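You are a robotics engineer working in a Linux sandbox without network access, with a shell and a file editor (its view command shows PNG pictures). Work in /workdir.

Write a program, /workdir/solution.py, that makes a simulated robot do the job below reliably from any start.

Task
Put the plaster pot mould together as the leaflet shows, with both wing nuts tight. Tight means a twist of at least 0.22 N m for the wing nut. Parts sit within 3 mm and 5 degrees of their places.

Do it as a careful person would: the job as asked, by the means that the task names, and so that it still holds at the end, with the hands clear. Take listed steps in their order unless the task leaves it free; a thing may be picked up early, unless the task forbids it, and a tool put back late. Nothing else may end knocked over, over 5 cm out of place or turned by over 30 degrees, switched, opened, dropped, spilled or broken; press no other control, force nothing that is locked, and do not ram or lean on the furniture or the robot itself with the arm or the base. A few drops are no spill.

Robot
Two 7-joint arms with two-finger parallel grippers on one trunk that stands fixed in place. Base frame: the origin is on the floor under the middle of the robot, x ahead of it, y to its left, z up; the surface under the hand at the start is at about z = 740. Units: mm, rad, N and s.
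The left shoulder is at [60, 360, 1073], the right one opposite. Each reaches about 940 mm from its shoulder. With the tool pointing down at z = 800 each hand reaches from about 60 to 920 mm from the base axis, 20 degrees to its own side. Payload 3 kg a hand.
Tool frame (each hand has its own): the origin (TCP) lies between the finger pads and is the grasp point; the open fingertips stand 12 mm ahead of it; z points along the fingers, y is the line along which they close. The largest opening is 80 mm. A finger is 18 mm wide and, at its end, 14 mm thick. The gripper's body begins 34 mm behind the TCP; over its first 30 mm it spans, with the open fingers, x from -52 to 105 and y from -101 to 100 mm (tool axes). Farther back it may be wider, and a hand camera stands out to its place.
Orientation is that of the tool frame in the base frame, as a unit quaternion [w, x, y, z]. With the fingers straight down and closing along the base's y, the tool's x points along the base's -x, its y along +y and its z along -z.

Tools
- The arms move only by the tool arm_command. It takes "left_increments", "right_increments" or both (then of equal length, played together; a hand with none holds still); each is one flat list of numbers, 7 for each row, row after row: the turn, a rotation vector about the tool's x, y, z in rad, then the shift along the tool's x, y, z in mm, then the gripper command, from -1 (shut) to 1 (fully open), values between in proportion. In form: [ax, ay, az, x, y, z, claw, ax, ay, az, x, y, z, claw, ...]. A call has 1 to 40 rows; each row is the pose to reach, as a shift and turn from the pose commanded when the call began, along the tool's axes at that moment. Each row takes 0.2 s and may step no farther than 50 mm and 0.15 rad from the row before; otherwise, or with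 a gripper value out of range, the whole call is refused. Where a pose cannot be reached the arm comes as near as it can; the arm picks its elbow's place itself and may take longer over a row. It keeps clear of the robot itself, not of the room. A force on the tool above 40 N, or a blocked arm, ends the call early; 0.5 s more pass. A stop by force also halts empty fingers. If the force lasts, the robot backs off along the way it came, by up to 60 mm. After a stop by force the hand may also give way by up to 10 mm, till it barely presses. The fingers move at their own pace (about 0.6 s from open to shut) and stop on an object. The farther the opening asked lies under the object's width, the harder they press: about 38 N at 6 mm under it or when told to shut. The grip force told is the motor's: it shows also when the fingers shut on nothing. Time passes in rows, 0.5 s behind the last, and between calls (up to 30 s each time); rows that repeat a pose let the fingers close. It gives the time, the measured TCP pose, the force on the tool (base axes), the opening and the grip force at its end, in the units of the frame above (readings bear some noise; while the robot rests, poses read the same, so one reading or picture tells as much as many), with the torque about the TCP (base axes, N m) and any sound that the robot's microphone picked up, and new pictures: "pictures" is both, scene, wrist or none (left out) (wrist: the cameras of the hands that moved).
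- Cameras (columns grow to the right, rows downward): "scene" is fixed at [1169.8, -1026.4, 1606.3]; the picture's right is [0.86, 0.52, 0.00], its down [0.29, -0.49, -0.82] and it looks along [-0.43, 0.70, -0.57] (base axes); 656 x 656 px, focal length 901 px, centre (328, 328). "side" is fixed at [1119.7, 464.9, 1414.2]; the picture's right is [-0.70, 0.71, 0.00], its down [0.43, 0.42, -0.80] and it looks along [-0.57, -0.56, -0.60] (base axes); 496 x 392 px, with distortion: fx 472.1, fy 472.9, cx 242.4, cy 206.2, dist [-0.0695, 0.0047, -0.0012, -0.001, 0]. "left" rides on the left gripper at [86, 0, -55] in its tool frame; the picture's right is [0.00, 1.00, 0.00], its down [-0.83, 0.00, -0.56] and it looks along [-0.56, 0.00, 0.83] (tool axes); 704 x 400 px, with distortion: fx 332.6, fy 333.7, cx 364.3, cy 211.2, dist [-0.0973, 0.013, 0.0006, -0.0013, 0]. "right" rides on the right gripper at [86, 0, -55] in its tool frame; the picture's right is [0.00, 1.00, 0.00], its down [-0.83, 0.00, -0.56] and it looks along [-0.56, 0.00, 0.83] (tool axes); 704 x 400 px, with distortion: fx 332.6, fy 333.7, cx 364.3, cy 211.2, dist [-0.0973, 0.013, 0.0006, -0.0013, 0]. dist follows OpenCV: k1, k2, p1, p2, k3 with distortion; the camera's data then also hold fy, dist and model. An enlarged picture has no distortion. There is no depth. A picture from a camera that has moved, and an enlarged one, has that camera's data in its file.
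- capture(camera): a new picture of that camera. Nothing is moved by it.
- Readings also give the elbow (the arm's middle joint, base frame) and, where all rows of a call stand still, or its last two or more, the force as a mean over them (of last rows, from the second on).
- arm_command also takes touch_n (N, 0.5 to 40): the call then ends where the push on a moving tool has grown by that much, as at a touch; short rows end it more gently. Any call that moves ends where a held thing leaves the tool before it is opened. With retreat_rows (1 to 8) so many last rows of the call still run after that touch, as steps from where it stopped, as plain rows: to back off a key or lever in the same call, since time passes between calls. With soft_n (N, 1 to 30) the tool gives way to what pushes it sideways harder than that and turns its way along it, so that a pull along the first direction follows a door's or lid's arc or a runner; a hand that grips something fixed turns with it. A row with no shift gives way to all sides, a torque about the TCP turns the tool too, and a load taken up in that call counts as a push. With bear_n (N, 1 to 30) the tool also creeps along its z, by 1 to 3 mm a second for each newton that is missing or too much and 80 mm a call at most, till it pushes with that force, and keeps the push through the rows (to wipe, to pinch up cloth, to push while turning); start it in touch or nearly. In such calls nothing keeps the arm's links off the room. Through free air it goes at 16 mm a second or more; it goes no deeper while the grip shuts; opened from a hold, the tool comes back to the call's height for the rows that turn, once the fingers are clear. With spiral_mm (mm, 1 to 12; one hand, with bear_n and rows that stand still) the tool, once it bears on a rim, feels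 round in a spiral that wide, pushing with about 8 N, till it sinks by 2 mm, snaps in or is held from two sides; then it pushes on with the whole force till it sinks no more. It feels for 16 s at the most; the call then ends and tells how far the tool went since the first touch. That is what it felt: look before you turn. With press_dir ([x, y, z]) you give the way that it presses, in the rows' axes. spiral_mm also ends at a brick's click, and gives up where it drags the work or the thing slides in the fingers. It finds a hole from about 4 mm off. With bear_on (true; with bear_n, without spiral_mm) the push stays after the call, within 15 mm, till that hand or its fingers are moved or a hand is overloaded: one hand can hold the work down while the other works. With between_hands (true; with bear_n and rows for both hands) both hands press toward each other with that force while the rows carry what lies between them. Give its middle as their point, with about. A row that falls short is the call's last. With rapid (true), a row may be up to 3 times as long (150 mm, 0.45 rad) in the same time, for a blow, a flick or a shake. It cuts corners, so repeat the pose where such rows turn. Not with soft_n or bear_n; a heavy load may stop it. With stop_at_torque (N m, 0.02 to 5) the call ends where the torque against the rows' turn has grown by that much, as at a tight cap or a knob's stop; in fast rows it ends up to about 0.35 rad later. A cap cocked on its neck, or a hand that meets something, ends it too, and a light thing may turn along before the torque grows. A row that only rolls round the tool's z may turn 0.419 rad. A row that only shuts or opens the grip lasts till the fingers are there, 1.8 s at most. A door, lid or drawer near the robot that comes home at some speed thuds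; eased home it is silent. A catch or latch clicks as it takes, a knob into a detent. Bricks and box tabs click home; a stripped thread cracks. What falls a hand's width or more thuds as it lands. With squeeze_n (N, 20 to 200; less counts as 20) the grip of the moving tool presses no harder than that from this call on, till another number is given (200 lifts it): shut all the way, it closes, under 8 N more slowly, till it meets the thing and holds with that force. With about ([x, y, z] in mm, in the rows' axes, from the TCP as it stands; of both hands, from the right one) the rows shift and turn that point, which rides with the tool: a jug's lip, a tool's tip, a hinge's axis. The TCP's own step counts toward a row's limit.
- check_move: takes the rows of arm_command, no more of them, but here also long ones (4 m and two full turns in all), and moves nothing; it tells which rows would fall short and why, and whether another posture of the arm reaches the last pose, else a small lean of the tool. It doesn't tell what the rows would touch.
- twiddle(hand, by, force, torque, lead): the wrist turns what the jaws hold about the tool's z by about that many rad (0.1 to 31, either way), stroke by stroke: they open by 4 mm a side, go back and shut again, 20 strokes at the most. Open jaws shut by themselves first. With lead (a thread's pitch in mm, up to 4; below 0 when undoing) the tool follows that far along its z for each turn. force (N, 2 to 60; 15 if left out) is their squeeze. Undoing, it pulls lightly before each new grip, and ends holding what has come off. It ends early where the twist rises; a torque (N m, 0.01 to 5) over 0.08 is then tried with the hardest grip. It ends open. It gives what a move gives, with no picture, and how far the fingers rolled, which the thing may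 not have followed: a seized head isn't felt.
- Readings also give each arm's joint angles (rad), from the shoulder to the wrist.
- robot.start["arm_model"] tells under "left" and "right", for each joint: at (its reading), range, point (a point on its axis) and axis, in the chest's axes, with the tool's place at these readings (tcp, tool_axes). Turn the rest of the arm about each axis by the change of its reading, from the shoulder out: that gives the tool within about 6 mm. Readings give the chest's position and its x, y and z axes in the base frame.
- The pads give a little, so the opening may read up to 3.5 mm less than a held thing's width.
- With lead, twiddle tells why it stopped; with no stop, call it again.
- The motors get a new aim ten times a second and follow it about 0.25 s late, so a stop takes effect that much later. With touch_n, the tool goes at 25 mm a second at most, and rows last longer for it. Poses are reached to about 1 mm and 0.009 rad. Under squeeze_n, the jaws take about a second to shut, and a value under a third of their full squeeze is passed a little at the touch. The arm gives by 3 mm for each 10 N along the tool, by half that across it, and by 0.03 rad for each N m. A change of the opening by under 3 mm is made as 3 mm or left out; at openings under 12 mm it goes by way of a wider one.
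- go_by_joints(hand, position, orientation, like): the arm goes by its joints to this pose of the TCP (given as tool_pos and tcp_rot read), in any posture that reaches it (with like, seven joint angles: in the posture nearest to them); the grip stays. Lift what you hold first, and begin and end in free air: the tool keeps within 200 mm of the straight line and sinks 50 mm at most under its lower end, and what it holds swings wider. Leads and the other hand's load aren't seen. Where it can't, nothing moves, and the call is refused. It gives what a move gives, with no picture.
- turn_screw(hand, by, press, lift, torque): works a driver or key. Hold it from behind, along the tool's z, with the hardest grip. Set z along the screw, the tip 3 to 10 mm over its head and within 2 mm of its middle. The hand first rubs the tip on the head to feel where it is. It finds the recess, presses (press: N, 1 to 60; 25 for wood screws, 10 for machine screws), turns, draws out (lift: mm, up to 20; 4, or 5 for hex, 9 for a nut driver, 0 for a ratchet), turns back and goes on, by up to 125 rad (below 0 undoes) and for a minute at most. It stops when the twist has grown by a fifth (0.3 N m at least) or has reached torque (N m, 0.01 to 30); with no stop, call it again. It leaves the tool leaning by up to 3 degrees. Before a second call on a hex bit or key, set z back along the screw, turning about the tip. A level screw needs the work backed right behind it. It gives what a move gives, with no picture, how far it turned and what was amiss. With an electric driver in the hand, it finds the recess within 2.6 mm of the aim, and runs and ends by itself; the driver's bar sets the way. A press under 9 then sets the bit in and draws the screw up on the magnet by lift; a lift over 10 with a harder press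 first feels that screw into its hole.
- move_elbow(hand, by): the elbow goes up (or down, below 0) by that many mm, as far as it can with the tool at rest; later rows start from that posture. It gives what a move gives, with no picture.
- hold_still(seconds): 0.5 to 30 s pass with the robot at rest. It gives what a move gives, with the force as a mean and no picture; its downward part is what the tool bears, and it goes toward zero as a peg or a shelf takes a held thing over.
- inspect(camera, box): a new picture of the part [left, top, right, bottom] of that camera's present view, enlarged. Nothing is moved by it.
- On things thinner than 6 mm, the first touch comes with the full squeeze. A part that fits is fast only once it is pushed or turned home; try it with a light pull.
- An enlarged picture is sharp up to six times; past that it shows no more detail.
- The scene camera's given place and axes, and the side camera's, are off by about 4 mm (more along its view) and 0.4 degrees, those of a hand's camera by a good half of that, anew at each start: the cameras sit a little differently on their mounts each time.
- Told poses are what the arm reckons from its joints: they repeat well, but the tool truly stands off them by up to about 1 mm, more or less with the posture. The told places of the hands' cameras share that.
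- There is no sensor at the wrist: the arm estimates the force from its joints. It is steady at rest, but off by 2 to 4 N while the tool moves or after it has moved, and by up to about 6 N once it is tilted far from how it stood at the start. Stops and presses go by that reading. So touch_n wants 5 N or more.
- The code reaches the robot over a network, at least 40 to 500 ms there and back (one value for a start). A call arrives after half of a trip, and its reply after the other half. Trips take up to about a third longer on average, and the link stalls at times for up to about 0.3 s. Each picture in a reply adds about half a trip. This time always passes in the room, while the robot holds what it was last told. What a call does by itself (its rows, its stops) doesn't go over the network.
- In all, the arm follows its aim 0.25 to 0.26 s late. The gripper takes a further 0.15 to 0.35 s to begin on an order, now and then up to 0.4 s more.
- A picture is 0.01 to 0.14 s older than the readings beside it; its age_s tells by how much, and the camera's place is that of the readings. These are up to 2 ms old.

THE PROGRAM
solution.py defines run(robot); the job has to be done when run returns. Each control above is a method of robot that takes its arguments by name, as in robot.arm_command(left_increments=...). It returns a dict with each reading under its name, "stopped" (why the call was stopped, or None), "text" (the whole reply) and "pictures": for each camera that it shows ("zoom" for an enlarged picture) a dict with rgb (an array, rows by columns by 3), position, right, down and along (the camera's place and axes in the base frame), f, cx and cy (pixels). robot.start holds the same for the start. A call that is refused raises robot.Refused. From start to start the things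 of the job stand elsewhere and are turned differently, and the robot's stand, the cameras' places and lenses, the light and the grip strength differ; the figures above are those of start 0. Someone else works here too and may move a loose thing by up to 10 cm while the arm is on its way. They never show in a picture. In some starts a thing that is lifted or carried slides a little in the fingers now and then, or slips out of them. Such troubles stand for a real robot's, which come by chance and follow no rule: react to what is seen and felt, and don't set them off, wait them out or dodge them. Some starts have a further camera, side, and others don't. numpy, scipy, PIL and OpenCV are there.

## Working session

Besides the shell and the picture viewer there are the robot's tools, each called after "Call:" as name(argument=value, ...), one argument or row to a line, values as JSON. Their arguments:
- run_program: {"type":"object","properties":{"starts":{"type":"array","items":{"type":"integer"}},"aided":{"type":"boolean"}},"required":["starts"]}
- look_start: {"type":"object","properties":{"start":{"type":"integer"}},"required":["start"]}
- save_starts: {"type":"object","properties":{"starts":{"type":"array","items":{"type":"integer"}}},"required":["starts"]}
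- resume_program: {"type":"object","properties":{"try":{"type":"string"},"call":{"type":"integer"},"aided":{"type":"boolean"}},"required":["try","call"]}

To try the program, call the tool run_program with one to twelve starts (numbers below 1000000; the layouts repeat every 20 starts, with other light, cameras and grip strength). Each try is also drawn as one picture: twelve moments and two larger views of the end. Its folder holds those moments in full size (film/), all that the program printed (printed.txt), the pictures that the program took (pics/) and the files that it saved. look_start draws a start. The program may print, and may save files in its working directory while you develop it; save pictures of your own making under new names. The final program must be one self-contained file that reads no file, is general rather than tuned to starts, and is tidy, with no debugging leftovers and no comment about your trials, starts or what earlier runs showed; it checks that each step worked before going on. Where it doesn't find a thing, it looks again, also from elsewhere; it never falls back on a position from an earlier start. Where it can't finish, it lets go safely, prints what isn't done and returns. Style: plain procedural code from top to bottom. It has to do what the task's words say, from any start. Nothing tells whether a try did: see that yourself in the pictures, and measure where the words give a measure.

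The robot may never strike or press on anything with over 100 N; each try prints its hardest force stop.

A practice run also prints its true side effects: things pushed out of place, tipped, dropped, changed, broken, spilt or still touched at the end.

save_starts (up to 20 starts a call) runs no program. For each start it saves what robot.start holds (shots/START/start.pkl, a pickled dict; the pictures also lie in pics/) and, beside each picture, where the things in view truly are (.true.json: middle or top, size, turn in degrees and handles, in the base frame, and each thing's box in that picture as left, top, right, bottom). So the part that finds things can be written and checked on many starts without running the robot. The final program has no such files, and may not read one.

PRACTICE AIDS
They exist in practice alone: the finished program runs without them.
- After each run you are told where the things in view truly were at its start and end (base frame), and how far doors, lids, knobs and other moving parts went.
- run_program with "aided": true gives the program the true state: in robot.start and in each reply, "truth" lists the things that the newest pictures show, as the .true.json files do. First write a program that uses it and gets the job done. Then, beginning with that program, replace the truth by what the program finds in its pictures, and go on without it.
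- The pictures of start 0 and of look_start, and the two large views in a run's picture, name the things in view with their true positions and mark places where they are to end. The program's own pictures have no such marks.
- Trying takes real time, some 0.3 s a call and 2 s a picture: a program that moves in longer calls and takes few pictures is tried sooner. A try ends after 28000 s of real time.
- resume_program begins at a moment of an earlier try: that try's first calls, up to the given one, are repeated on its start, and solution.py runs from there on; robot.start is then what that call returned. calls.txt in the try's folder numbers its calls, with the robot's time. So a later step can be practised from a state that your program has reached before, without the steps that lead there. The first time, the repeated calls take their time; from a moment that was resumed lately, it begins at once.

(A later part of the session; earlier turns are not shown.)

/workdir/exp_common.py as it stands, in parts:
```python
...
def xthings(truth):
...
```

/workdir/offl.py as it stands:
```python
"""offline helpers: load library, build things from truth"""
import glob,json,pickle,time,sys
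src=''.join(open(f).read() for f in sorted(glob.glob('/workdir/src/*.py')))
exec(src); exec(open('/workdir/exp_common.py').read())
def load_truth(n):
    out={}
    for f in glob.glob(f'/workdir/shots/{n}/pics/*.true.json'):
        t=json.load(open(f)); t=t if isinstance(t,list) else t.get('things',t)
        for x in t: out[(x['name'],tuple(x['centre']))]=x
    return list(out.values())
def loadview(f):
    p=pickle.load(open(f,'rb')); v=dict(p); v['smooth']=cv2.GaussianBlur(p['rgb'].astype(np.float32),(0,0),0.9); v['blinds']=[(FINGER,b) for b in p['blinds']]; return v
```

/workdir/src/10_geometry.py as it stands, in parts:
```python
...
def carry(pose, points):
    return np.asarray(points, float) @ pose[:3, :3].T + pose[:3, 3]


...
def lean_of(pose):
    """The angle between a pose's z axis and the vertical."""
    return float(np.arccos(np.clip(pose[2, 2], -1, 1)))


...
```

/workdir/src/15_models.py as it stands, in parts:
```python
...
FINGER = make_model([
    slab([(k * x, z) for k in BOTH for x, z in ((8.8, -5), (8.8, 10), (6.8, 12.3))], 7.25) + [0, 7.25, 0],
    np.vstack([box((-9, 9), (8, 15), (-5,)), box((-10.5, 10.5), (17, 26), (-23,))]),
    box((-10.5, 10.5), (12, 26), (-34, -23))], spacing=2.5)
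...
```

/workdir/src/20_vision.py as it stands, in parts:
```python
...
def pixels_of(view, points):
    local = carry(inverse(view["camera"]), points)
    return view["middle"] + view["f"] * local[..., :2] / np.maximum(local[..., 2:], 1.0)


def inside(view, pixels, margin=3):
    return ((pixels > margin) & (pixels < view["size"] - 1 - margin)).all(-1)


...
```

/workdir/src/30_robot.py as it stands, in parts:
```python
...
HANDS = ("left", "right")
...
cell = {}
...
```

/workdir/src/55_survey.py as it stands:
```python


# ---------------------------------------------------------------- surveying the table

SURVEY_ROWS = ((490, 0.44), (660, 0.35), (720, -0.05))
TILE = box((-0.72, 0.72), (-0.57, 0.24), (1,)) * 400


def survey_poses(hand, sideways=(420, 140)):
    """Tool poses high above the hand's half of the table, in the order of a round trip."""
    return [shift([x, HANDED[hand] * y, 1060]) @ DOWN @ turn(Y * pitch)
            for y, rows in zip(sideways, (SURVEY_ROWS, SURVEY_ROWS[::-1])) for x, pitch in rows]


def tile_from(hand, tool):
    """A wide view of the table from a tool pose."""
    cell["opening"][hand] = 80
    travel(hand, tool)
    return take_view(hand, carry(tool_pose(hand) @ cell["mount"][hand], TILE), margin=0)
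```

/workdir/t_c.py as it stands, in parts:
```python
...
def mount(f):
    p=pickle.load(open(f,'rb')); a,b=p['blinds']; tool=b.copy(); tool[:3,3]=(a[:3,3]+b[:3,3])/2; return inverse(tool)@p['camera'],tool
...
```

Call:
run_program(
  starts=[11,12,13,14,15,16,17,18,19],
  aided=true,
)

```text
start 11: the program ran to its end; ended at 45 s after 35 calls; force stops 0; side effects: none; picture: runs/018_start11/film.png
truly, at the start (base frame, mm): mould base middle [633.0, 39.0, 794.0], turned -150.0 degrees; plaster foot piece middle [640.0, 289.0, 763.0], turned -92.0 degrees; drain pin middle [595.0, 410.0, 755.0], turned -96.0 degrees; plaster side piece middle [726.0, 315.0, 775.0], turned -99.0 degrees; drain pin middle [774.0, 320.0, 755.0], turned 20.0 degrees; plaster side piece middle [644.0, -194.0, 775.0], turned 87.0 degrees; pouring plate middle [738.0, -216.0, 767.0], turned -91.0 degrees; wing nut middle [653.0, -316.0, 760.0], turned 156.0 degrees; wing nut middle [569.0, -144.0, 760.0], turned 106.0 degrees; ware board middle [645.0, 289.0, 752.0], turned -92.0 degrees; ware board middle [663.0, -215.0, 750.0], turned -91.0 degrees; tea towel middle [633.0, -504.0, 758.0], its own corners [[626.0, -490.0, 741.0], [580.0, -596.0, 745.0], [589.0, -589.0, 754.0], [742.0, -428.0, 741.0]], 30% lying open
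truly, at the end (base frame, mm): mould base middle [633.0, 39.0, 794.0], turned -150.0 degrees; plaster foot piece middle [640.0, 289.0, 763.0], turned -92.0 degrees; drain pin middle [595.0, 410.0, 755.0], turned -96.0 degrees; plaster side piece middle [726.0, 315.0, 775.0], turned -99.0 degrees; drain pin middle [774.0, 320.0, 755.0], turned 20.0 degrees; plaster side piece middle [644.0, -194.0, 775.0], turned 87.0 degrees; pouring plate middle [738.0, -216.0, 767.0], turned -91.0 degrees; wing nut middle [653.0, -316.0, 760.0], turned 156.0 degrees; wing nut middle [569.0, -144.0, 760.0], turned 106.0 degrees; tea towel middle [633.0, -504.0, 758.0], its own corners [[626.0, -490.0, 741.0], [580.0, -596.0, 745.0], [589.0, -589.0, 754.0], [742.0, -428.0, 741.0]], 30% lying open; pink mailer left inner wall middle [410.0, -693.0, 741.0], turned to 0.0 degrees (shut 90.0, open 0.0); pink mailer left wall top middle [410.0, -728.0, 741.0], turned to 0.0 degrees (shut 90.0, open 0.0); ware board middle [645.0, 289.0, 752.0], turned -92.0 degrees; pink mailer left outer wall middle [410.0, -764.0, 741.0], turned to -0.0 degrees (shut 90.0, open 0.0); pink mailer left back ear middle [495.0, -776.0, 741.0], turned to 0.0 degrees (shut 90.0, open 0.0)
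truly, parts that move: pink mailer left inner wall turns from 90 (shut) to 0 (open) degrees: 0 at the start, 0 to 0 on the way, 0 at the end; pink mailer left wall top turns from 90 (shut) to 0 (open) degrees: 0 at the start, 0 to 0 on the way, 0 at the end; pink mailer left outer wall turns from 90 (shut) to 0 (open) degrees: -0 at the start, -0 to -0 on the way, -0 at the end; pink mailer left back ear turns from 90 (shut) to 0 (open) degrees: 0 at the start, 0 to 0 on the way, 0 at the end
cal 0.81 [1. 1. 1. 1. 0. 0.]
cal 0.83 [0. 1. 1. 1. 0. 1.]

start 12: the program ran to its end; ended at 58 s after 35 calls; force stops 0; side effects: none; picture: runs/018_start12/film.png
truly, at the start (base frame, mm): mould base middle [656.0, -3.0, 794.0], turned -75.0 degrees; plaster foot piece middle [658.0, 259.0, 763.0], turned -89.0 degrees; drain pin middle [549.0, 173.0, 764.0], turned -78.0 degrees; plaster side piece middle [687.0, 356.0, 775.0], turned -8.0 degrees; drain pin middle [767.0, 171.0, 764.0], turned 137.0 degrees; plaster side piece middle [577.0, -267.0, 775.0], turned -28.0 degrees; pouring plate middle [735.0, -260.0, 767.0], turned -90.0 degrees; wing nut middle [628.0, -389.0, 748.0], turned -11.0 degrees; wing nut middle [547.0, -357.0, 760.0], turned -112.0 degrees; ware board middle [660.0, -260.0, 750.0], turned -90.0 degrees; ware board middle [663.0, 259.0, 752.0], turned -89.0 degrees; tea towel middle [633.0, -554.0, 758.0], its own corners [[626.0, -540.0, 741.0], [580.0, -646.0, 745.0], [589.0, -639.0, 754.0], [742.0, -478.0, 741.0]], 30% lying open; leaflet middle [919.0, 77.0, 873.0], turned -90.0 degrees
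truly, at the end (base frame, mm): mould base middle [656.0, -3.0, 794.0], turned -75.0 degrees; plaster foot piece middle [658.0, 259.0, 763.0], turned -89.0 degrees; drain pin middle [549.0, 173.0, 764.0], turned -78.0 degrees; plaster side piece middle [687.0, 356.0, 775.0], turned -8.0 degrees; drain pin middle [767.0, 171.0, 764.0], turned 137.0 degrees; plaster side piece middle [577.0, -267.0, 775.0], turned -28.0 degrees; pouring plate middle [735.0, -260.0, 767.0], turned -90.0 degrees; wing nut middle [628.0, -389.0, 748.0], turned -11.0 degrees; wing nut middle [547.0, -357.0, 760.0], turned -112.0 degrees; tea towel middle [633.0, -554.0, 758.0], its own corners [[626.0, -540.0, 741.0], [580.0, -646.0, 745.0], [589.0, -639.0, 754.0], [742.0, -478.0, 741.0]], 30% lying open; pink mailer left inner wall middle [410.0, -743.0, 741.0], turned to 0.0 degrees (shut 90.0, open 0.0); pink mailer left wall top middle [410.0, -778.0, 741.0], turned to 0.0 degrees (shut 90.0, open 0.0)
truly, parts that move: pink mailer left inner wall turns from 90 (shut) to 0 (open) degrees: 0 at the start, 0 to 0 on the way, 0 at the end; pink mailer left wall top turns from 90 (shut) to 0 (open) degrees: 0 at the start, 0 to 0 on the way, 0 at the end
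cal 0.82 [1. 1. 1. 2. 1. 1.]
cal 0.83 [0. 1. 1. 1. 0. 0.]

start 13: the program ran to its end; ended at 61 s after 35 calls; force stops 0; side effects: none; picture: runs/018_start13/film.png
truly, at the start (base frame, mm): mould base middle [600.0, -9.0, 794.0], turned -15.0 degrees; plaster foot piece middle [536.0, -168.0, 763.0], turned -177.0 degrees; drain pin middle [676.0, -172.0, 764.0], turned -122.0 degrees; plaster side piece middle [489.0, -288.0, 775.0], turned 44.0 degrees; drain pin middle [567.0, -304.0, 764.0], turned -146.0 degrees; plaster side piece middle [606.0, 379.0, 774.0], turned 107.0 degrees; pouring plate middle [515.0, 260.0, 767.0], turned 90.0 degrees; wing nut middle [457.0, 327.0, 754.0], turned 96.0 degrees; wing nut middle [646.0, 250.0, 760.0], turned 16.0 degrees; leaflet middle [342.0, 53.0, 873.0], turned 93.0 degrees; ware board middle [590.0, 260.0, 750.0], turned 90.0 degrees; ware board middle [590.0, -250.0, 752.0], turned 90.0 degrees
truly, at the end (base frame, mm): mould base middle [600.0, -9.0, 794.0], turned -15.0 degrees; plaster foot piece middle [536.0, -168.0, 763.0], turned -177.0 degrees; drain pin middle [676.0, -172.0, 764.0], turned -122.0 degrees; plaster side piece middle [489.0, -288.0, 775.0], turned 44.0 degrees; drain pin middle [567.0, -304.0, 764.0], turned -146.0 degrees; plaster side piece middle [606.0, 379.0, 774.0], turned 107.0 degrees; pouring plate middle [515.0, 260.0, 767.0], turned 90.0 degrees; wing nut middle [457.0, 327.0, 754.0], turned 96.0 degrees; wing nut middle [646.0, 250.0, 760.0], turned 16.0 degrees; tea towel middle [617.0, 554.0, 758.0], its own corners [[624.0, 540.0, 741.0], [670.0, 646.0, 745.0], [662.0, 639.0, 754.0], [509.0, 478.0, 741.0]], 30% lying open; ware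 board middle [590.0, 260.0, 750.0], turned 90.0 degrees; ware board middle [590.0, -250.0, 752.0], turned 90.0 degrees
cal 0.85 [1. 1. 0. 1. 1. 1.]
cal 0.85 [2. 1. 1. 2. 1. 1.]

start 14: the program ran to its end; ended at 57 s after 35 calls; force stops 0; side effects: none; picture: runs/018_start14/film.png
truly, at the start (base frame, mm): mould base middle [647.0, -11.0, 794.0], turned 5.0 degrees; plaster foot piece middle [646.0, 308.0, 763.0], turned -91.0 degrees; drain pin middle [766.0, 238.0, 764.0], turned 178.0 degrees; plaster side piece middle [726.0, 307.0, 775.0], turned 89.0 degrees; drain pin middle [592.0, 395.0, 764.0], turned -21.0 degrees; plaster side piece middle [651.0, -227.0, 775.0], turned -86.0 degrees; pouring plate middle [730.0, -221.0, 767.0], turned -86.0 degrees; wing nut middle [597.0, -246.0, 760.0], turned 73.0 degrees; wing nut middle [514.0, -263.0, 748.0], turned 102.0 degrees; ware board middle [651.0, 308.0, 752.0], turned -91.0 degrees; ware board middle [656.0, -226.0, 750.0], turned -86.0 degrees
truly, at the end (base frame, mm): mould base middle [647.0, -11.0, 794.0], turned 5.0 degrees; plaster foot piece middle [646.0, 308.0, 763.0], turned -91.0 degrees; drain pin middle [766.0, 238.0, 764.0], turned 178.0 degrees; plaster side piece middle [726.0, 307.0, 775.0], turned 89.0 degrees; drain pin middle [592.0, 395.0, 764.0], turned -21.0 degrees; plaster side piece middle [651.0, -227.0, 775.0], turned -86.0 degrees; pouring plate middle [730.0, -221.0, 767.0], turned -86.0 degrees; wing nut middle [597.0, -246.0, 760.0], turned 73.0 degrees; wing nut middle [514.0, -263.0, 748.0], turned 102.0 degrees; tea towel middle [633.0, -504.0, 758.0], its own corners [[626.0, -491.0, 741.0], [580.0, -596.0, 745.0], [589.0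, -589.0, 754.0], [741.0, -428.0, 741.0]], 30% lying open; pink mailer left inner wall middle [410.0, -693.0, 741.0], turned to 0.0 degrees (shut 90.0, open 0.0); pink mailer left wall top middle [410.0, -728.0, 741.0], turned to 0.0 degrees (shut 90.0, open 0.0); ware board middle [651.0, 308.0, 752.0], turned -91.0 degrees; pink mailer left outer wall middle [410.0, -764.0, 741.0], turned to -0.0 degrees (shut 90.0, open 0.0); pink mailer left back ear middle [495.0, -776.0, 741.0], turned to 0.0 degrees (shut 90.0, open 0.0)
truly, parts that move: pink mailer left inner wall turns from 90 (shut) to 0 (open) degrees: 0 at the start, 0 to 0 on the way, 0 at the end; pink mailer left wall top turns from 90 (shut) to 0 (open) degrees: 0 at the start, 0 to 0 on the way, 0 at the end; pink mailer left outer wall turns from 90 (shut) to 0 (open) degrees: -0 at the start, -0 to -0 on the way, -0 at the end; pink mailer left back ear turns from 90 (shut) to 0 (open) degrees: 0 at the start, 0 to 0 on the way, 0 at the end
cal 0.82 [1. 1. 1. 1. 1. 1.]
cal 0.82 [1. 1. 1. 0. 1. 1.]

start 15: the program ran to its end; ended at 55 s after 35 calls; force stops 0; side effects: none; picture: runs/018_start15/film.png
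truly, at the start (base frame, mm): mould base middle [665.0, -27.0, 794.0], turned -180.0 degrees; plaster foot piece middle [639.0, 243.0, 763.0], turned -85.0 degrees; drain pin middle [662.0, 341.0, 764.0], turned 16.0 degrees; plaster side piece middle [719.0, 250.0, 775.0], turned 95.0 degrees; drain pin middle [681.0, 165.0, 764.0], turned 89.0 degrees; plaster side piece middle [632.0, -196.0, 775.0], turned -108.0 degrees; pouring plate middle [735.0, -260.0, 767.0], turned -90.0 degrees; wing nut middle [541.0, -223.0, 760.0], turned -76.0 degrees; wing nut middle [543.0, -400.0, 751.0], turned -177.0 degrees; ware board middle [660.0, -260.0, 750.0], turned -90.0 degrees; ware board middle [644.0, 244.0, 752.0], turned -85.0 degrees; tea towel middle [633.0, -554.0, 758.0], its own corners [[626.0, -540.0, 741.0], [580.0, -646.0, 745.0], [589.0, -639.0, 754.0], [742.0, -478.0, 741.0]], 30% lying open; leaflet middle [900.0, -20.0, 873.0], turned -90.0 degrees
truly, at the end (base frame, mm): mould base middle [665.0, -27.0, 794.0], turned -180.0 degrees; plaster foot piece middle [639.0, 243.0, 763.0], turned -85.0 degrees; drain pin middle [662.0, 341.0, 764.0], turned 16.0 degrees; plaster side piece middle [719.0, 250.0, 775.0], turned 95.0 degrees; drain pin middle [681.0, 165.0, 764.0], turned 89.0 degrees; plaster side piece middle [632.0, -196.0, 775.0], turned -108.0 degrees; pouring plate middle [735.0, -260.0, 767.0], turned -90.0 degrees; wing nut middle [541.0, -223.0, 760.0], turned -76.0 degrees; wing nut middle [543.0, -400.0, 751.0], turned -177.0 degrees; tea towel middle [633.0, -554.0, 758.0], its own corners [[626.0, -540.0, 741.0], [580.0, -646.0, 745.0], [589.0, -639.0, 754.0], [742.0, -478.0, 741.0]], 30% lying open; pink mailer left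 inner wall middle [410.0, -743.0, 741.0], turned to 0.0 degrees (shut 90.0, open 0.0); pink mailer left wall top middle [410.0, -778.0, 741.0], turned to 0.0 degrees (shut 90.0, open 0.0)
truly, parts that move: pink mailer left inner wall turns from 90 (shut) to 0 (open) degrees: 0 at the start, 0 to 0 on the way, 0 at the end; pink mailer left wall top turns from 90 (shut) to 0 (open) degrees: 0 at the start, 0 to 0 on the way, 0 at the end
cal 0.83 [2. 1. 1. 1. 0. 1.]
cal 0.76 [1. 1. 1. 0. 0. 0.]

start 16: the program ran to its end; ended at 51 s after 35 calls; force stops 0; side effects: none; picture: runs/018_start16/film.png
truly, at the start (base frame, mm): mould base middle [691.0, 52.0, 794.0], turned -30.0 degrees; plaster foot piece middle [705.0, 300.0, 763.0], turned -90.0 degrees; drain pin middle [602.0, 285.0, 764.0], turned -4.0 degrees; plaster side piece middle [785.0, 300.0, 775.0], turned 90.0 degrees; drain pin middle [740.0, 410.0, 755.0], turned -95.0 degrees; plaster side piece middle [666.0, -268.0, 775.0], turned -166.0 degrees; pouring plate middle [785.0, -210.0, 767.0], turned -90.0 degrees; wing nut middle [531.0, -193.0, 751.0], turned -102.0 degrees; wing nut middle [635.0, -140.0, 760.0], turned 0.0 degrees; ware board middle [710.0, -210.0, 750.0], turned -90.0 degrees; ware board middle [710.0, 300.0, 752.0], turned -90.0 degrees; leaflet middle [956.0, 24.0, 873.0], turned -86.0 degrees; tea towel middle [683.0, -504.0, 758.0], its own corners [[676.0, -491.0, 741.0], [630.0, -596.0, 745.0], [639.0, -589.0, 754.0], [791.0, -428.0, 741.0]], 30% lying open
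truly, at the end (base frame, mm): mould base middle [691.0, 52.0, 794.0], turned -30.0 degrees; plaster foot piece middle [705.0, 300.0, 763.0], turned -90.0 degrees; drain pin middle [602.0, 285.0, 764.0], turned -4.0 degrees; plaster side piece middle [785.0, 300.0, 775.0], turned 90.0 degrees; drain pin middle [740.0, 410.0, 755.0], turned -95.0 degrees; plaster side piece middle [666.0, -268.0, 775.0], turned -166.0 degrees; pouring plate middle [785.0, -210.0, 767.0], turned -90.0 degrees; wing nut middle [531.0, -193.0, 751.0], turned -102.0 degrees; wing nut middle [635.0, -140.0, 760.0], turned 0.0 degrees; tea towel middle [683.0, -504.0, 758.0], its own corners [[676.0, -491.0, 741.0], [630.0, -596.0, 745.0], [639.0, -589.0, 754.0], [791.0, -428.0, 741.0]], 30% lying open; pink mailer left inner wall middle [460.0, -693.0, 741.0], turned to 0.0 degrees (shut 90.0, open 0.0); pink mailer left wall top middle [460.0, -728.0, 741.0], turned to 0.0 degrees (shut 90.0, open 0.0); pink mailer left outer wall middle [460.0, -764.0, 741.0], turned to -0.0 degrees (shut 90.0, open 0.0)
truly, parts that move: pink mailer left inner wall turns from 90 (shut) to 0 (open) degrees: 0 at the start, 0 to 0 on the way, 0 at the end; pink mailer left wall top turns from 90 (shut) to 0 (open) degrees: 0 at the start, 0 to 0 on the way, 0 at the end; pink mailer left outer wall turns from 90 (shut) to 0 (open) degrees: -0 at the start, -0 to -0 on the way, -0 at the end
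cal 0.79 [0. 1. 1. 1. 0. 1.]
cal 0.81 [1. 1. 1. 0. 1. 1.]

start 17: the program ran to its end; ended at 51 s after 35 calls; force stops 0; side effects: none; picture: runs/018_start17/film.png
truly, at the start (base frame, mm): mould base middle [666.0, 134.0, 794.0], turned -88.0 degrees; plaster foot piece middle [655.0, 400.0, 763.0], turned -90.0 degrees; drain pin middle [718.0, 438.0, 764.0], turned 161.0 degrees; plaster side piece middle [752.0, 323.0, 775.0], turned 77.0 degrees; drain pin middle [647.0, 481.0, 764.0], turned 172.0 degrees; plaster side piece middle [655.0, -110.0, 775.0], turned -90.0 degrees; pouring plate middle [735.0, -110.0, 767.0], turned -90.0 degrees; wing nut middle [618.0, -250.0, 751.0], turned 131.0 degrees; wing nut middle [546.0, -101.0, 760.0], turned -170.0 degrees; ware board middle [660.0, -110.0, 750.0], turned -90.0 degrees; tea towel middle [633.0, -404.0, 758.0], its own corners [[626.0, -390.0, 741.0], [580.0, -496.0, 745.0], [589.0, -489.0, 754.0], [741.0, -328.0, 741.0]], 30% lying open; ware board middle [660.0, 400.0, 752.0], turned -90.0 degrees
truly, at the end (base frame, mm): mould base middle [666.0, 134.0, 794.0], turned -88.0 degrees; plaster foot piece middle [655.0, 400.0, 763.0], turned -90.0 degrees; drain pin middle [718.0, 438.0, 764.0], turned 161.0 degrees; plaster side piece middle [752.0, 323.0, 775.0], turned 77.0 degrees; drain pin middle [647.0, 481.0, 764.0], turned 172.0 degrees; plaster side piece middle [655.0, -110.0, 775.0], turned -90.0 degrees; pouring plate middle [735.0, -110.0, 767.0], turned -90.0 degrees; wing nut middle [618.0, -250.0, 751.0], turned 131.0 degrees; wing nut middle [546.0, -101.0, 760.0], turned -170.0 degrees; pink mailer left inner wall middle [410.0, -593.0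, 741.0], turned to 0.0 degrees (shut 90.0, open 0.0); pink mailer left wall top middle [410.0, -628.0, 741.0], turned to 0.0 degrees (shut 90.0, open 0.0); tea towel middle [633.0, -404.0, 758.0], its own corners [[626.0, -390.0, 741.0], [580.0, -496.0, 745.0], [589.0, -489.0, 754.0], [741.0, -328.0, 741.0]], 30% lying open; pink mailer left outer wall middle [410.0, -664.0, 741.0], turned to -0.0 degrees (shut 90.0, open 0.0); pink mailer left back ear middle [495.0, -676.0, 741.0], turned to 0.0 degrees (shut 90.0, open 0.0); ware board middle [660.0, 400.0, 752.0], turned -90.0 degrees; pink mailer left lid wing middle [581.0, -684.0, 741.0], turned to 0.0 degrees (shut 90.0, open 0.0)
truly, parts that move: pink mailer left lid wing turns from 90 (shut) to 0 (open) degrees: 0 at the start, 0 to 0 on the way, 0 at the end; pink mailer left inner wall turns from 90 (shut) to 0 (open) degrees: 0 at the start, 0 to 0 on the way, 0 at the end; pink mailer left wall top turns from 90 (shut) to 0 (open) degrees: 0 at the start, 0 to 0 on the way, 0 at the end; pink mailer left back ear turns from 90 (shut) to 0 (open) degrees: 0 at the start, 0 to 0 on the way, 0 at the end; pink mailer left outer wall turns from 90 (shut) to 0 (open) degrees: -0 at the start, -0 to -0 on the way, -0 at the end
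cal 0.86 [1. 1. 0. 1. 1. 1.]
cal 0.82 [1. 1. 0. 1. 1. 1.]

start 18: the program ran to its end; ended at 46 s after 35 calls; force stops 0; side effects: none; picture: runs/018_start18/film.png
truly, at the start (base frame, mm): mould base middle [709.0, -14.0, 794.0], turned -166.0 degrees; plaster foot piece middle [695.0, -250.0, 763.0], turned 90.0 degrees; drain pin middle [616.0, -349.0, 764.0], turned 74.0 degrees; plaster side piece middle [615.0, -250.0, 775.0], turned -90.0 degrees; drain pin middle [576.0, -224.0, 764.0], turned -116.0 degrees; plaster side piece middle [695.0, 260.0, 775.0], turned 90.0 degrees; pouring plate middle [615.0, 260.0, 767.0], turned 90.0 degrees; wing nut middle [801.0, 233.0, 760.0], turned 123.0 degrees; wing nut middle [727.0, 362.0, 760.0], turned 101.0 degrees; leaflet middle [436.0, 82.0, 873.0], turned 90.0 degrees; ware board middle [690.0, -250.0, 752.0], turned 90.0 degrees; ware board middle [690.0, 260.0, 750.0], turned 90.0 degrees
truly, at the end (base frame, mm): mould base middle [709.0, -14.0, 794.0], turned -166.0 degrees; plaster foot piece middle [695.0, -250.0, 763.0], turned 90.0 degrees; drain pin middle [616.0, -349.0, 764.0], turned 74.0 degrees; plaster side piece middle [615.0, -250.0, 775.0], turned -90.0 degrees; drain pin middle [576.0, -224.0, 764.0], turned -116.0 degrees; plaster side piece middle [695.0, 260.0, 775.0], turned 90.0 degrees; pouring plate middle [615.0, 260.0, 767.0], turned 90.0 degrees; wing nut middle [801.0, 233.0, 760.0], turned 123.0 degrees; wing nut middle [727.0, 362.0, 760.0], turned 101.0 degrees; tea towel middle [717.0, 554.0, 758.0], its own corners [[724.0, 540.0, 741.0], [770.0, 646.0, 745.0], [762.0, 639.0, 754.0], [609.0, 478.0, 741.0]], 30% lying open
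cal 0.86 [1. 1. 1. 2. 1. 1.]
cal 0.82 [1. 1. 0. 1. 1. 1.]

start 19: the program ran to its end; ended at 51 s after 35 calls; force stops 0; side effects: none; picture: runs/018_start19/film.png
truly, at the start (base frame, mm): mould base middle [693.0, 3.0, 794.0], turned 147.0 degrees; plaster foot piece middle [656.0, 363.0, 761.0], turned 170.0 degrees; drain pin middle [678.0, 229.0, 764.0], turned -49.0 degrees; plaster side piece middle [825.0, 274.0, 775.0], turned -146.0 degrees; drain pin middle [738.0, 264.0, 764.0], turned -78.0 degrees; plaster side piece middle [705.0, -260.0, 775.0], turned -90.0 degrees; pouring plate middle [785.0, -260.0, 767.0], turned -90.0 degrees; wing nut middle [618.0, -364.0, 760.0], turned 3.0 degrees; wing nut middle [649.0, -263.0, 760.0], turned 26.0 degrees; ware board middle [710.0, -260.0, 750.0], turned -90.0 degrees; ware board middle [710.0, 250.0, 752.0], turned -90.0 degrees; tea towel middle [683.0, -554.0, 758.0], its own corners [[676.0, -541.0, 741.0], [630.0, -646.0, 745.0], [639.0, -639.0, 754.0], [791.0, -478.0, 741.0]], 30% lying open
truly, at the end (base frame, mm): mould base middle [693.0, 3.0, 794.0], turned 147.0 degrees; plaster foot piece middle [656.0, 363.0, 761.0], turned 170.0 degrees; drain pin middle [678.0, 229.0, 764.0], turned -49.0 degrees; plaster side piece middle [825.0, 274.0, 775.0], turned -146.0 degrees; drain pin middle [738.0, 264.0, 764.0], turned -78.0 degrees; plaster side piece middle [705.0, -260.0, 775.0], turned -90.0 degrees; pouring plate middle [785.0, -260.0, 767.0], turned -90.0 degrees; wing nut middle [618.0, -364.0, 760.0], turned 3.0 degrees; wing nut middle [649.0, -263.0, 760.0], turned 26.0 degrees; tea towel middle [683.0, -554.0, 758.0], its own corners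 [[676.0, -541.0, 741.0], [630.0, -646.0, 745.0], [639.0, -639.0, 754.0], [791.0, -478.0, 741.0]], 30% lying open; pink mailer left inner wall middle [460.0, -743.0, 741.0], turned to 0.0 degrees (shut 90.0, open 0.0); pink mailer left wall top middle [460.0, -778.0, 741.0], turned to 0.0 degrees (shut 90.0, open 0.0)
truly, parts that move: pink mailer left inner wall turns from 90 (shut) to 0 (open) degrees: 0 at the start, 0 to 0 on the way, 0 at the end; pink mailer left wall top turns from 90 (shut) to 0 (open) degrees: 0 at the start, 0 to 0 on the way, 0 at the end
cal 0.73 [0. 1. 1. 1. 0. 1.]
cal 0.78 [1. 1. 1. 1. 1. 0.]
```

```bash
cd /workdir; mkdir -p surveys; for d in runs/016_* runs/017_* runs/018_*; do cp $d/survey.pkl surveys/${d##*start}.pkl; done; ls surveys | wc -l
```

```text
20
```

```bash
cd /workdir && cat >> offl.py <<'E'
def load_survey(n):
    d=pickle.load(open(f'/workdir/surveys/{n}.pkl','rb')); vs=[]
    for p in d['views']:
        v=dict(p); v['smooth']=cv2.GaussianBlur(p['rgb'].astype(np.float32),(0,0),0.9); v['blinds']=[(FINGER,b) for b in p['blinds']]; vs.append(v)
    cell['mount']=d['mount']
    return vs,d['truth'],d['fixed']
E
cat > t_col.py <<'E'
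exec(open('/workdir/offl.py').read())
PTS={'base':[(x,y,20) for x in(-95,-60,0,60,95) for y in(-50,-25,25,50)],'foot':[(x,y,22) for x in(-38,0,38) for y in(-20,0,20)],'side':[(x,24,46) for x in(-36,0,36)]+[(0,14,46)],'plate':[(x,y,12) for x in(-88,-66,0,66,88) for y in(-20,20)],'pin':[(0,0,z) for z in(8,15,20,25)],'block board':[(x,y,9) for x in(-90,90) for y in(-100,-50,0,50,100)],'rail board':[(x,y,9) for x in(-100,100) for y in(-100,-50,0)],'nut':[(x,0,z) for x,z in((16,16),(-16,16),(7,6),(-7,6))]}
acc={k:[] for k in [*PTS,'table','leaflet']}
for n in range(20):
    vs,truth,_=load_survey(n); xthings(truth)
    def tint(v): L=np.log(v['smooth']+8); return np.stack([L[...,0]-L[...,1],L[...,2]-L[...,1],L[...,1]],-1)
    for h in HANDS:
        T=[tint(v) for v in vs if v['hand']==h]; a=np.concatenate([t[::8,::8].reshape(-1,3) for t in T]); ref=np.median(a[a[:,1]>a[:,0]+.1],0); acc['table']+=list((a[a[:,1]>a[:,0]-.0]-ref)[::50])
        if n<20: print(n,h,ref,np.median(a,0)-ref,[round(float(np.median(t[...,2][t[...,1]>t[...,0]+.1])),2) for t in T]) if n%4==0 else 0
        for v,t in zip([v for v in vs if v['hand']==h],T):
            for th in cell['things']:
                if th['kind'] in PTS and (lean_of(th['pose'])<.1 or th['kind'] in('pin','nut')):
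                    px=pixels_of(v,carry(th['pose'],PTS[th['kind']])); px=px[inside(v,px)].round().astype(int)
                    if len(px): acc[th['kind']].append(np.median(t[px[:,1],px[:,0]],0)-ref)
for k,a in acc.items():
    if a: a=np.array(a); print(k,len(a),*[np.percentile(a[:,i],[2,10,50,90,98]) for i in range(3)],sep='\n   ')
E
python3 t_col.py
```

```text
0 left [-0.24  0.22  4.83] [ 0.02 -0.02  0.01] [4.84, 4.79, 4.84, 4.81, 4.83, 4.86]
0 right [-0.25  0.21  4.97] [ 0.05 -0.04  0.02] [5.15, 5.05, 4.94, 4.91, 4.94, 5.0]
4 left [-0.21  0.23  5.  ] [ 0.04 -0.02 -0.  ] [4.97, 5.01, 5.02, 5.03, 4.99, 4.99]
4 right [-0.22  0.22  5.06] [ 0.03 -0.02  0.02] [5.05, 5.05, 5.05, 4.98, 5.14, 5.11]
8 left [-0.18  0.15  4.98] [ 0.04 -0.02 -0.03] [5.01, 4.96, 5.04, 4.93, 4.94, 4.98]
8 right [-0.2   0.17  5.07] [ 0.04 -0.03  0.  ] [5.1, 5.1, 5.07, 5.08, 5.08, 5.03]
12 left [-0.18  0.15  4.98] [ 0.04 -0.03 -0.01] [4.96, 5.02, 5.09, 4.99, 5.01, 4.9]
12 right [-0.13  0.12  5.02] [ 0.02 -0.02  0.02] [4.98, 4.96, 5.02, 5.05, 5.05, 5.09]
16 left [-0.18  0.16  5.04] [ 0.04 -0.02 -0.01] [5.05, 5.12, 5.1, 4.96, 4.97, 5.05]
16 right [-0.18  0.16  5.03] [ 0.03 -0.02  0.01] [4.96, 5.03, 5.04, 5.02, 5.03, 5.08]
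base
   125
   [0.36 0.38 0.42 0.44 0.46]
   [-0.46 -0.45 -0.4  -0.35 -0.34]
   [-0.41 -0.31 -0.2  -0.06  0.03]
foot
   67
   [0.12 0.15 0.19 0.21 0.23]
   [-0.22 -0.21 -0.19 -0.14 -0.12]
   [0.28 0.39 0.5  0.6  0.63]
side
   124
   [0.12 0.13 0.19 0.21 0.22]
   [-0.22 -0.21 -0.19 -0.14 -0.11]
   [0.42 0.48 0.53 0.6  0.66]
plate
   97
   [-0.42 -0.4  -0.33 -0.25 -0.22]
   [-0.54 -0.52 -0.49 -0.44 -0.42]
   [-0.04  0.04  0.1   0.16  0.19]
pin
   120
   [0.17 0.23 0.33 0.46 0.53]
   [-1.03 -0.88 -0.66 -0.44 -0.38]
   [-0.55 -0.3   0.03  0.44  0.54]
block board
   117
   [0.27 0.31 0.32 0.34 0.34]
   [-0.45 -0.43 -0.4  -0.39 -0.31]
   [-0.07  0.06  0.21  0.28  0.33]
rail board
   119
   [0.26 0.31 0.33 0.34 0.35]
   [-0.45 -0.43 -0.42 -0.41 -0.31]
   [0.03 0.13 0.29 0.35 0.37]
nut
   127
   [0.02 0.07 0.16 0.22 0.28]
   [-0.34 -0.25 -0.15 -0.05 -0.  ]
   [-0.57 -0.43  0.05  0.25  0.35]
table
   14197
   [-0.26 -0.05  0.    0.08  0.2 ]
   [-0.46 -0.07 -0.    0.03  0.05]
   [-0.5  -0.21  0.    0.2   0.38]
```

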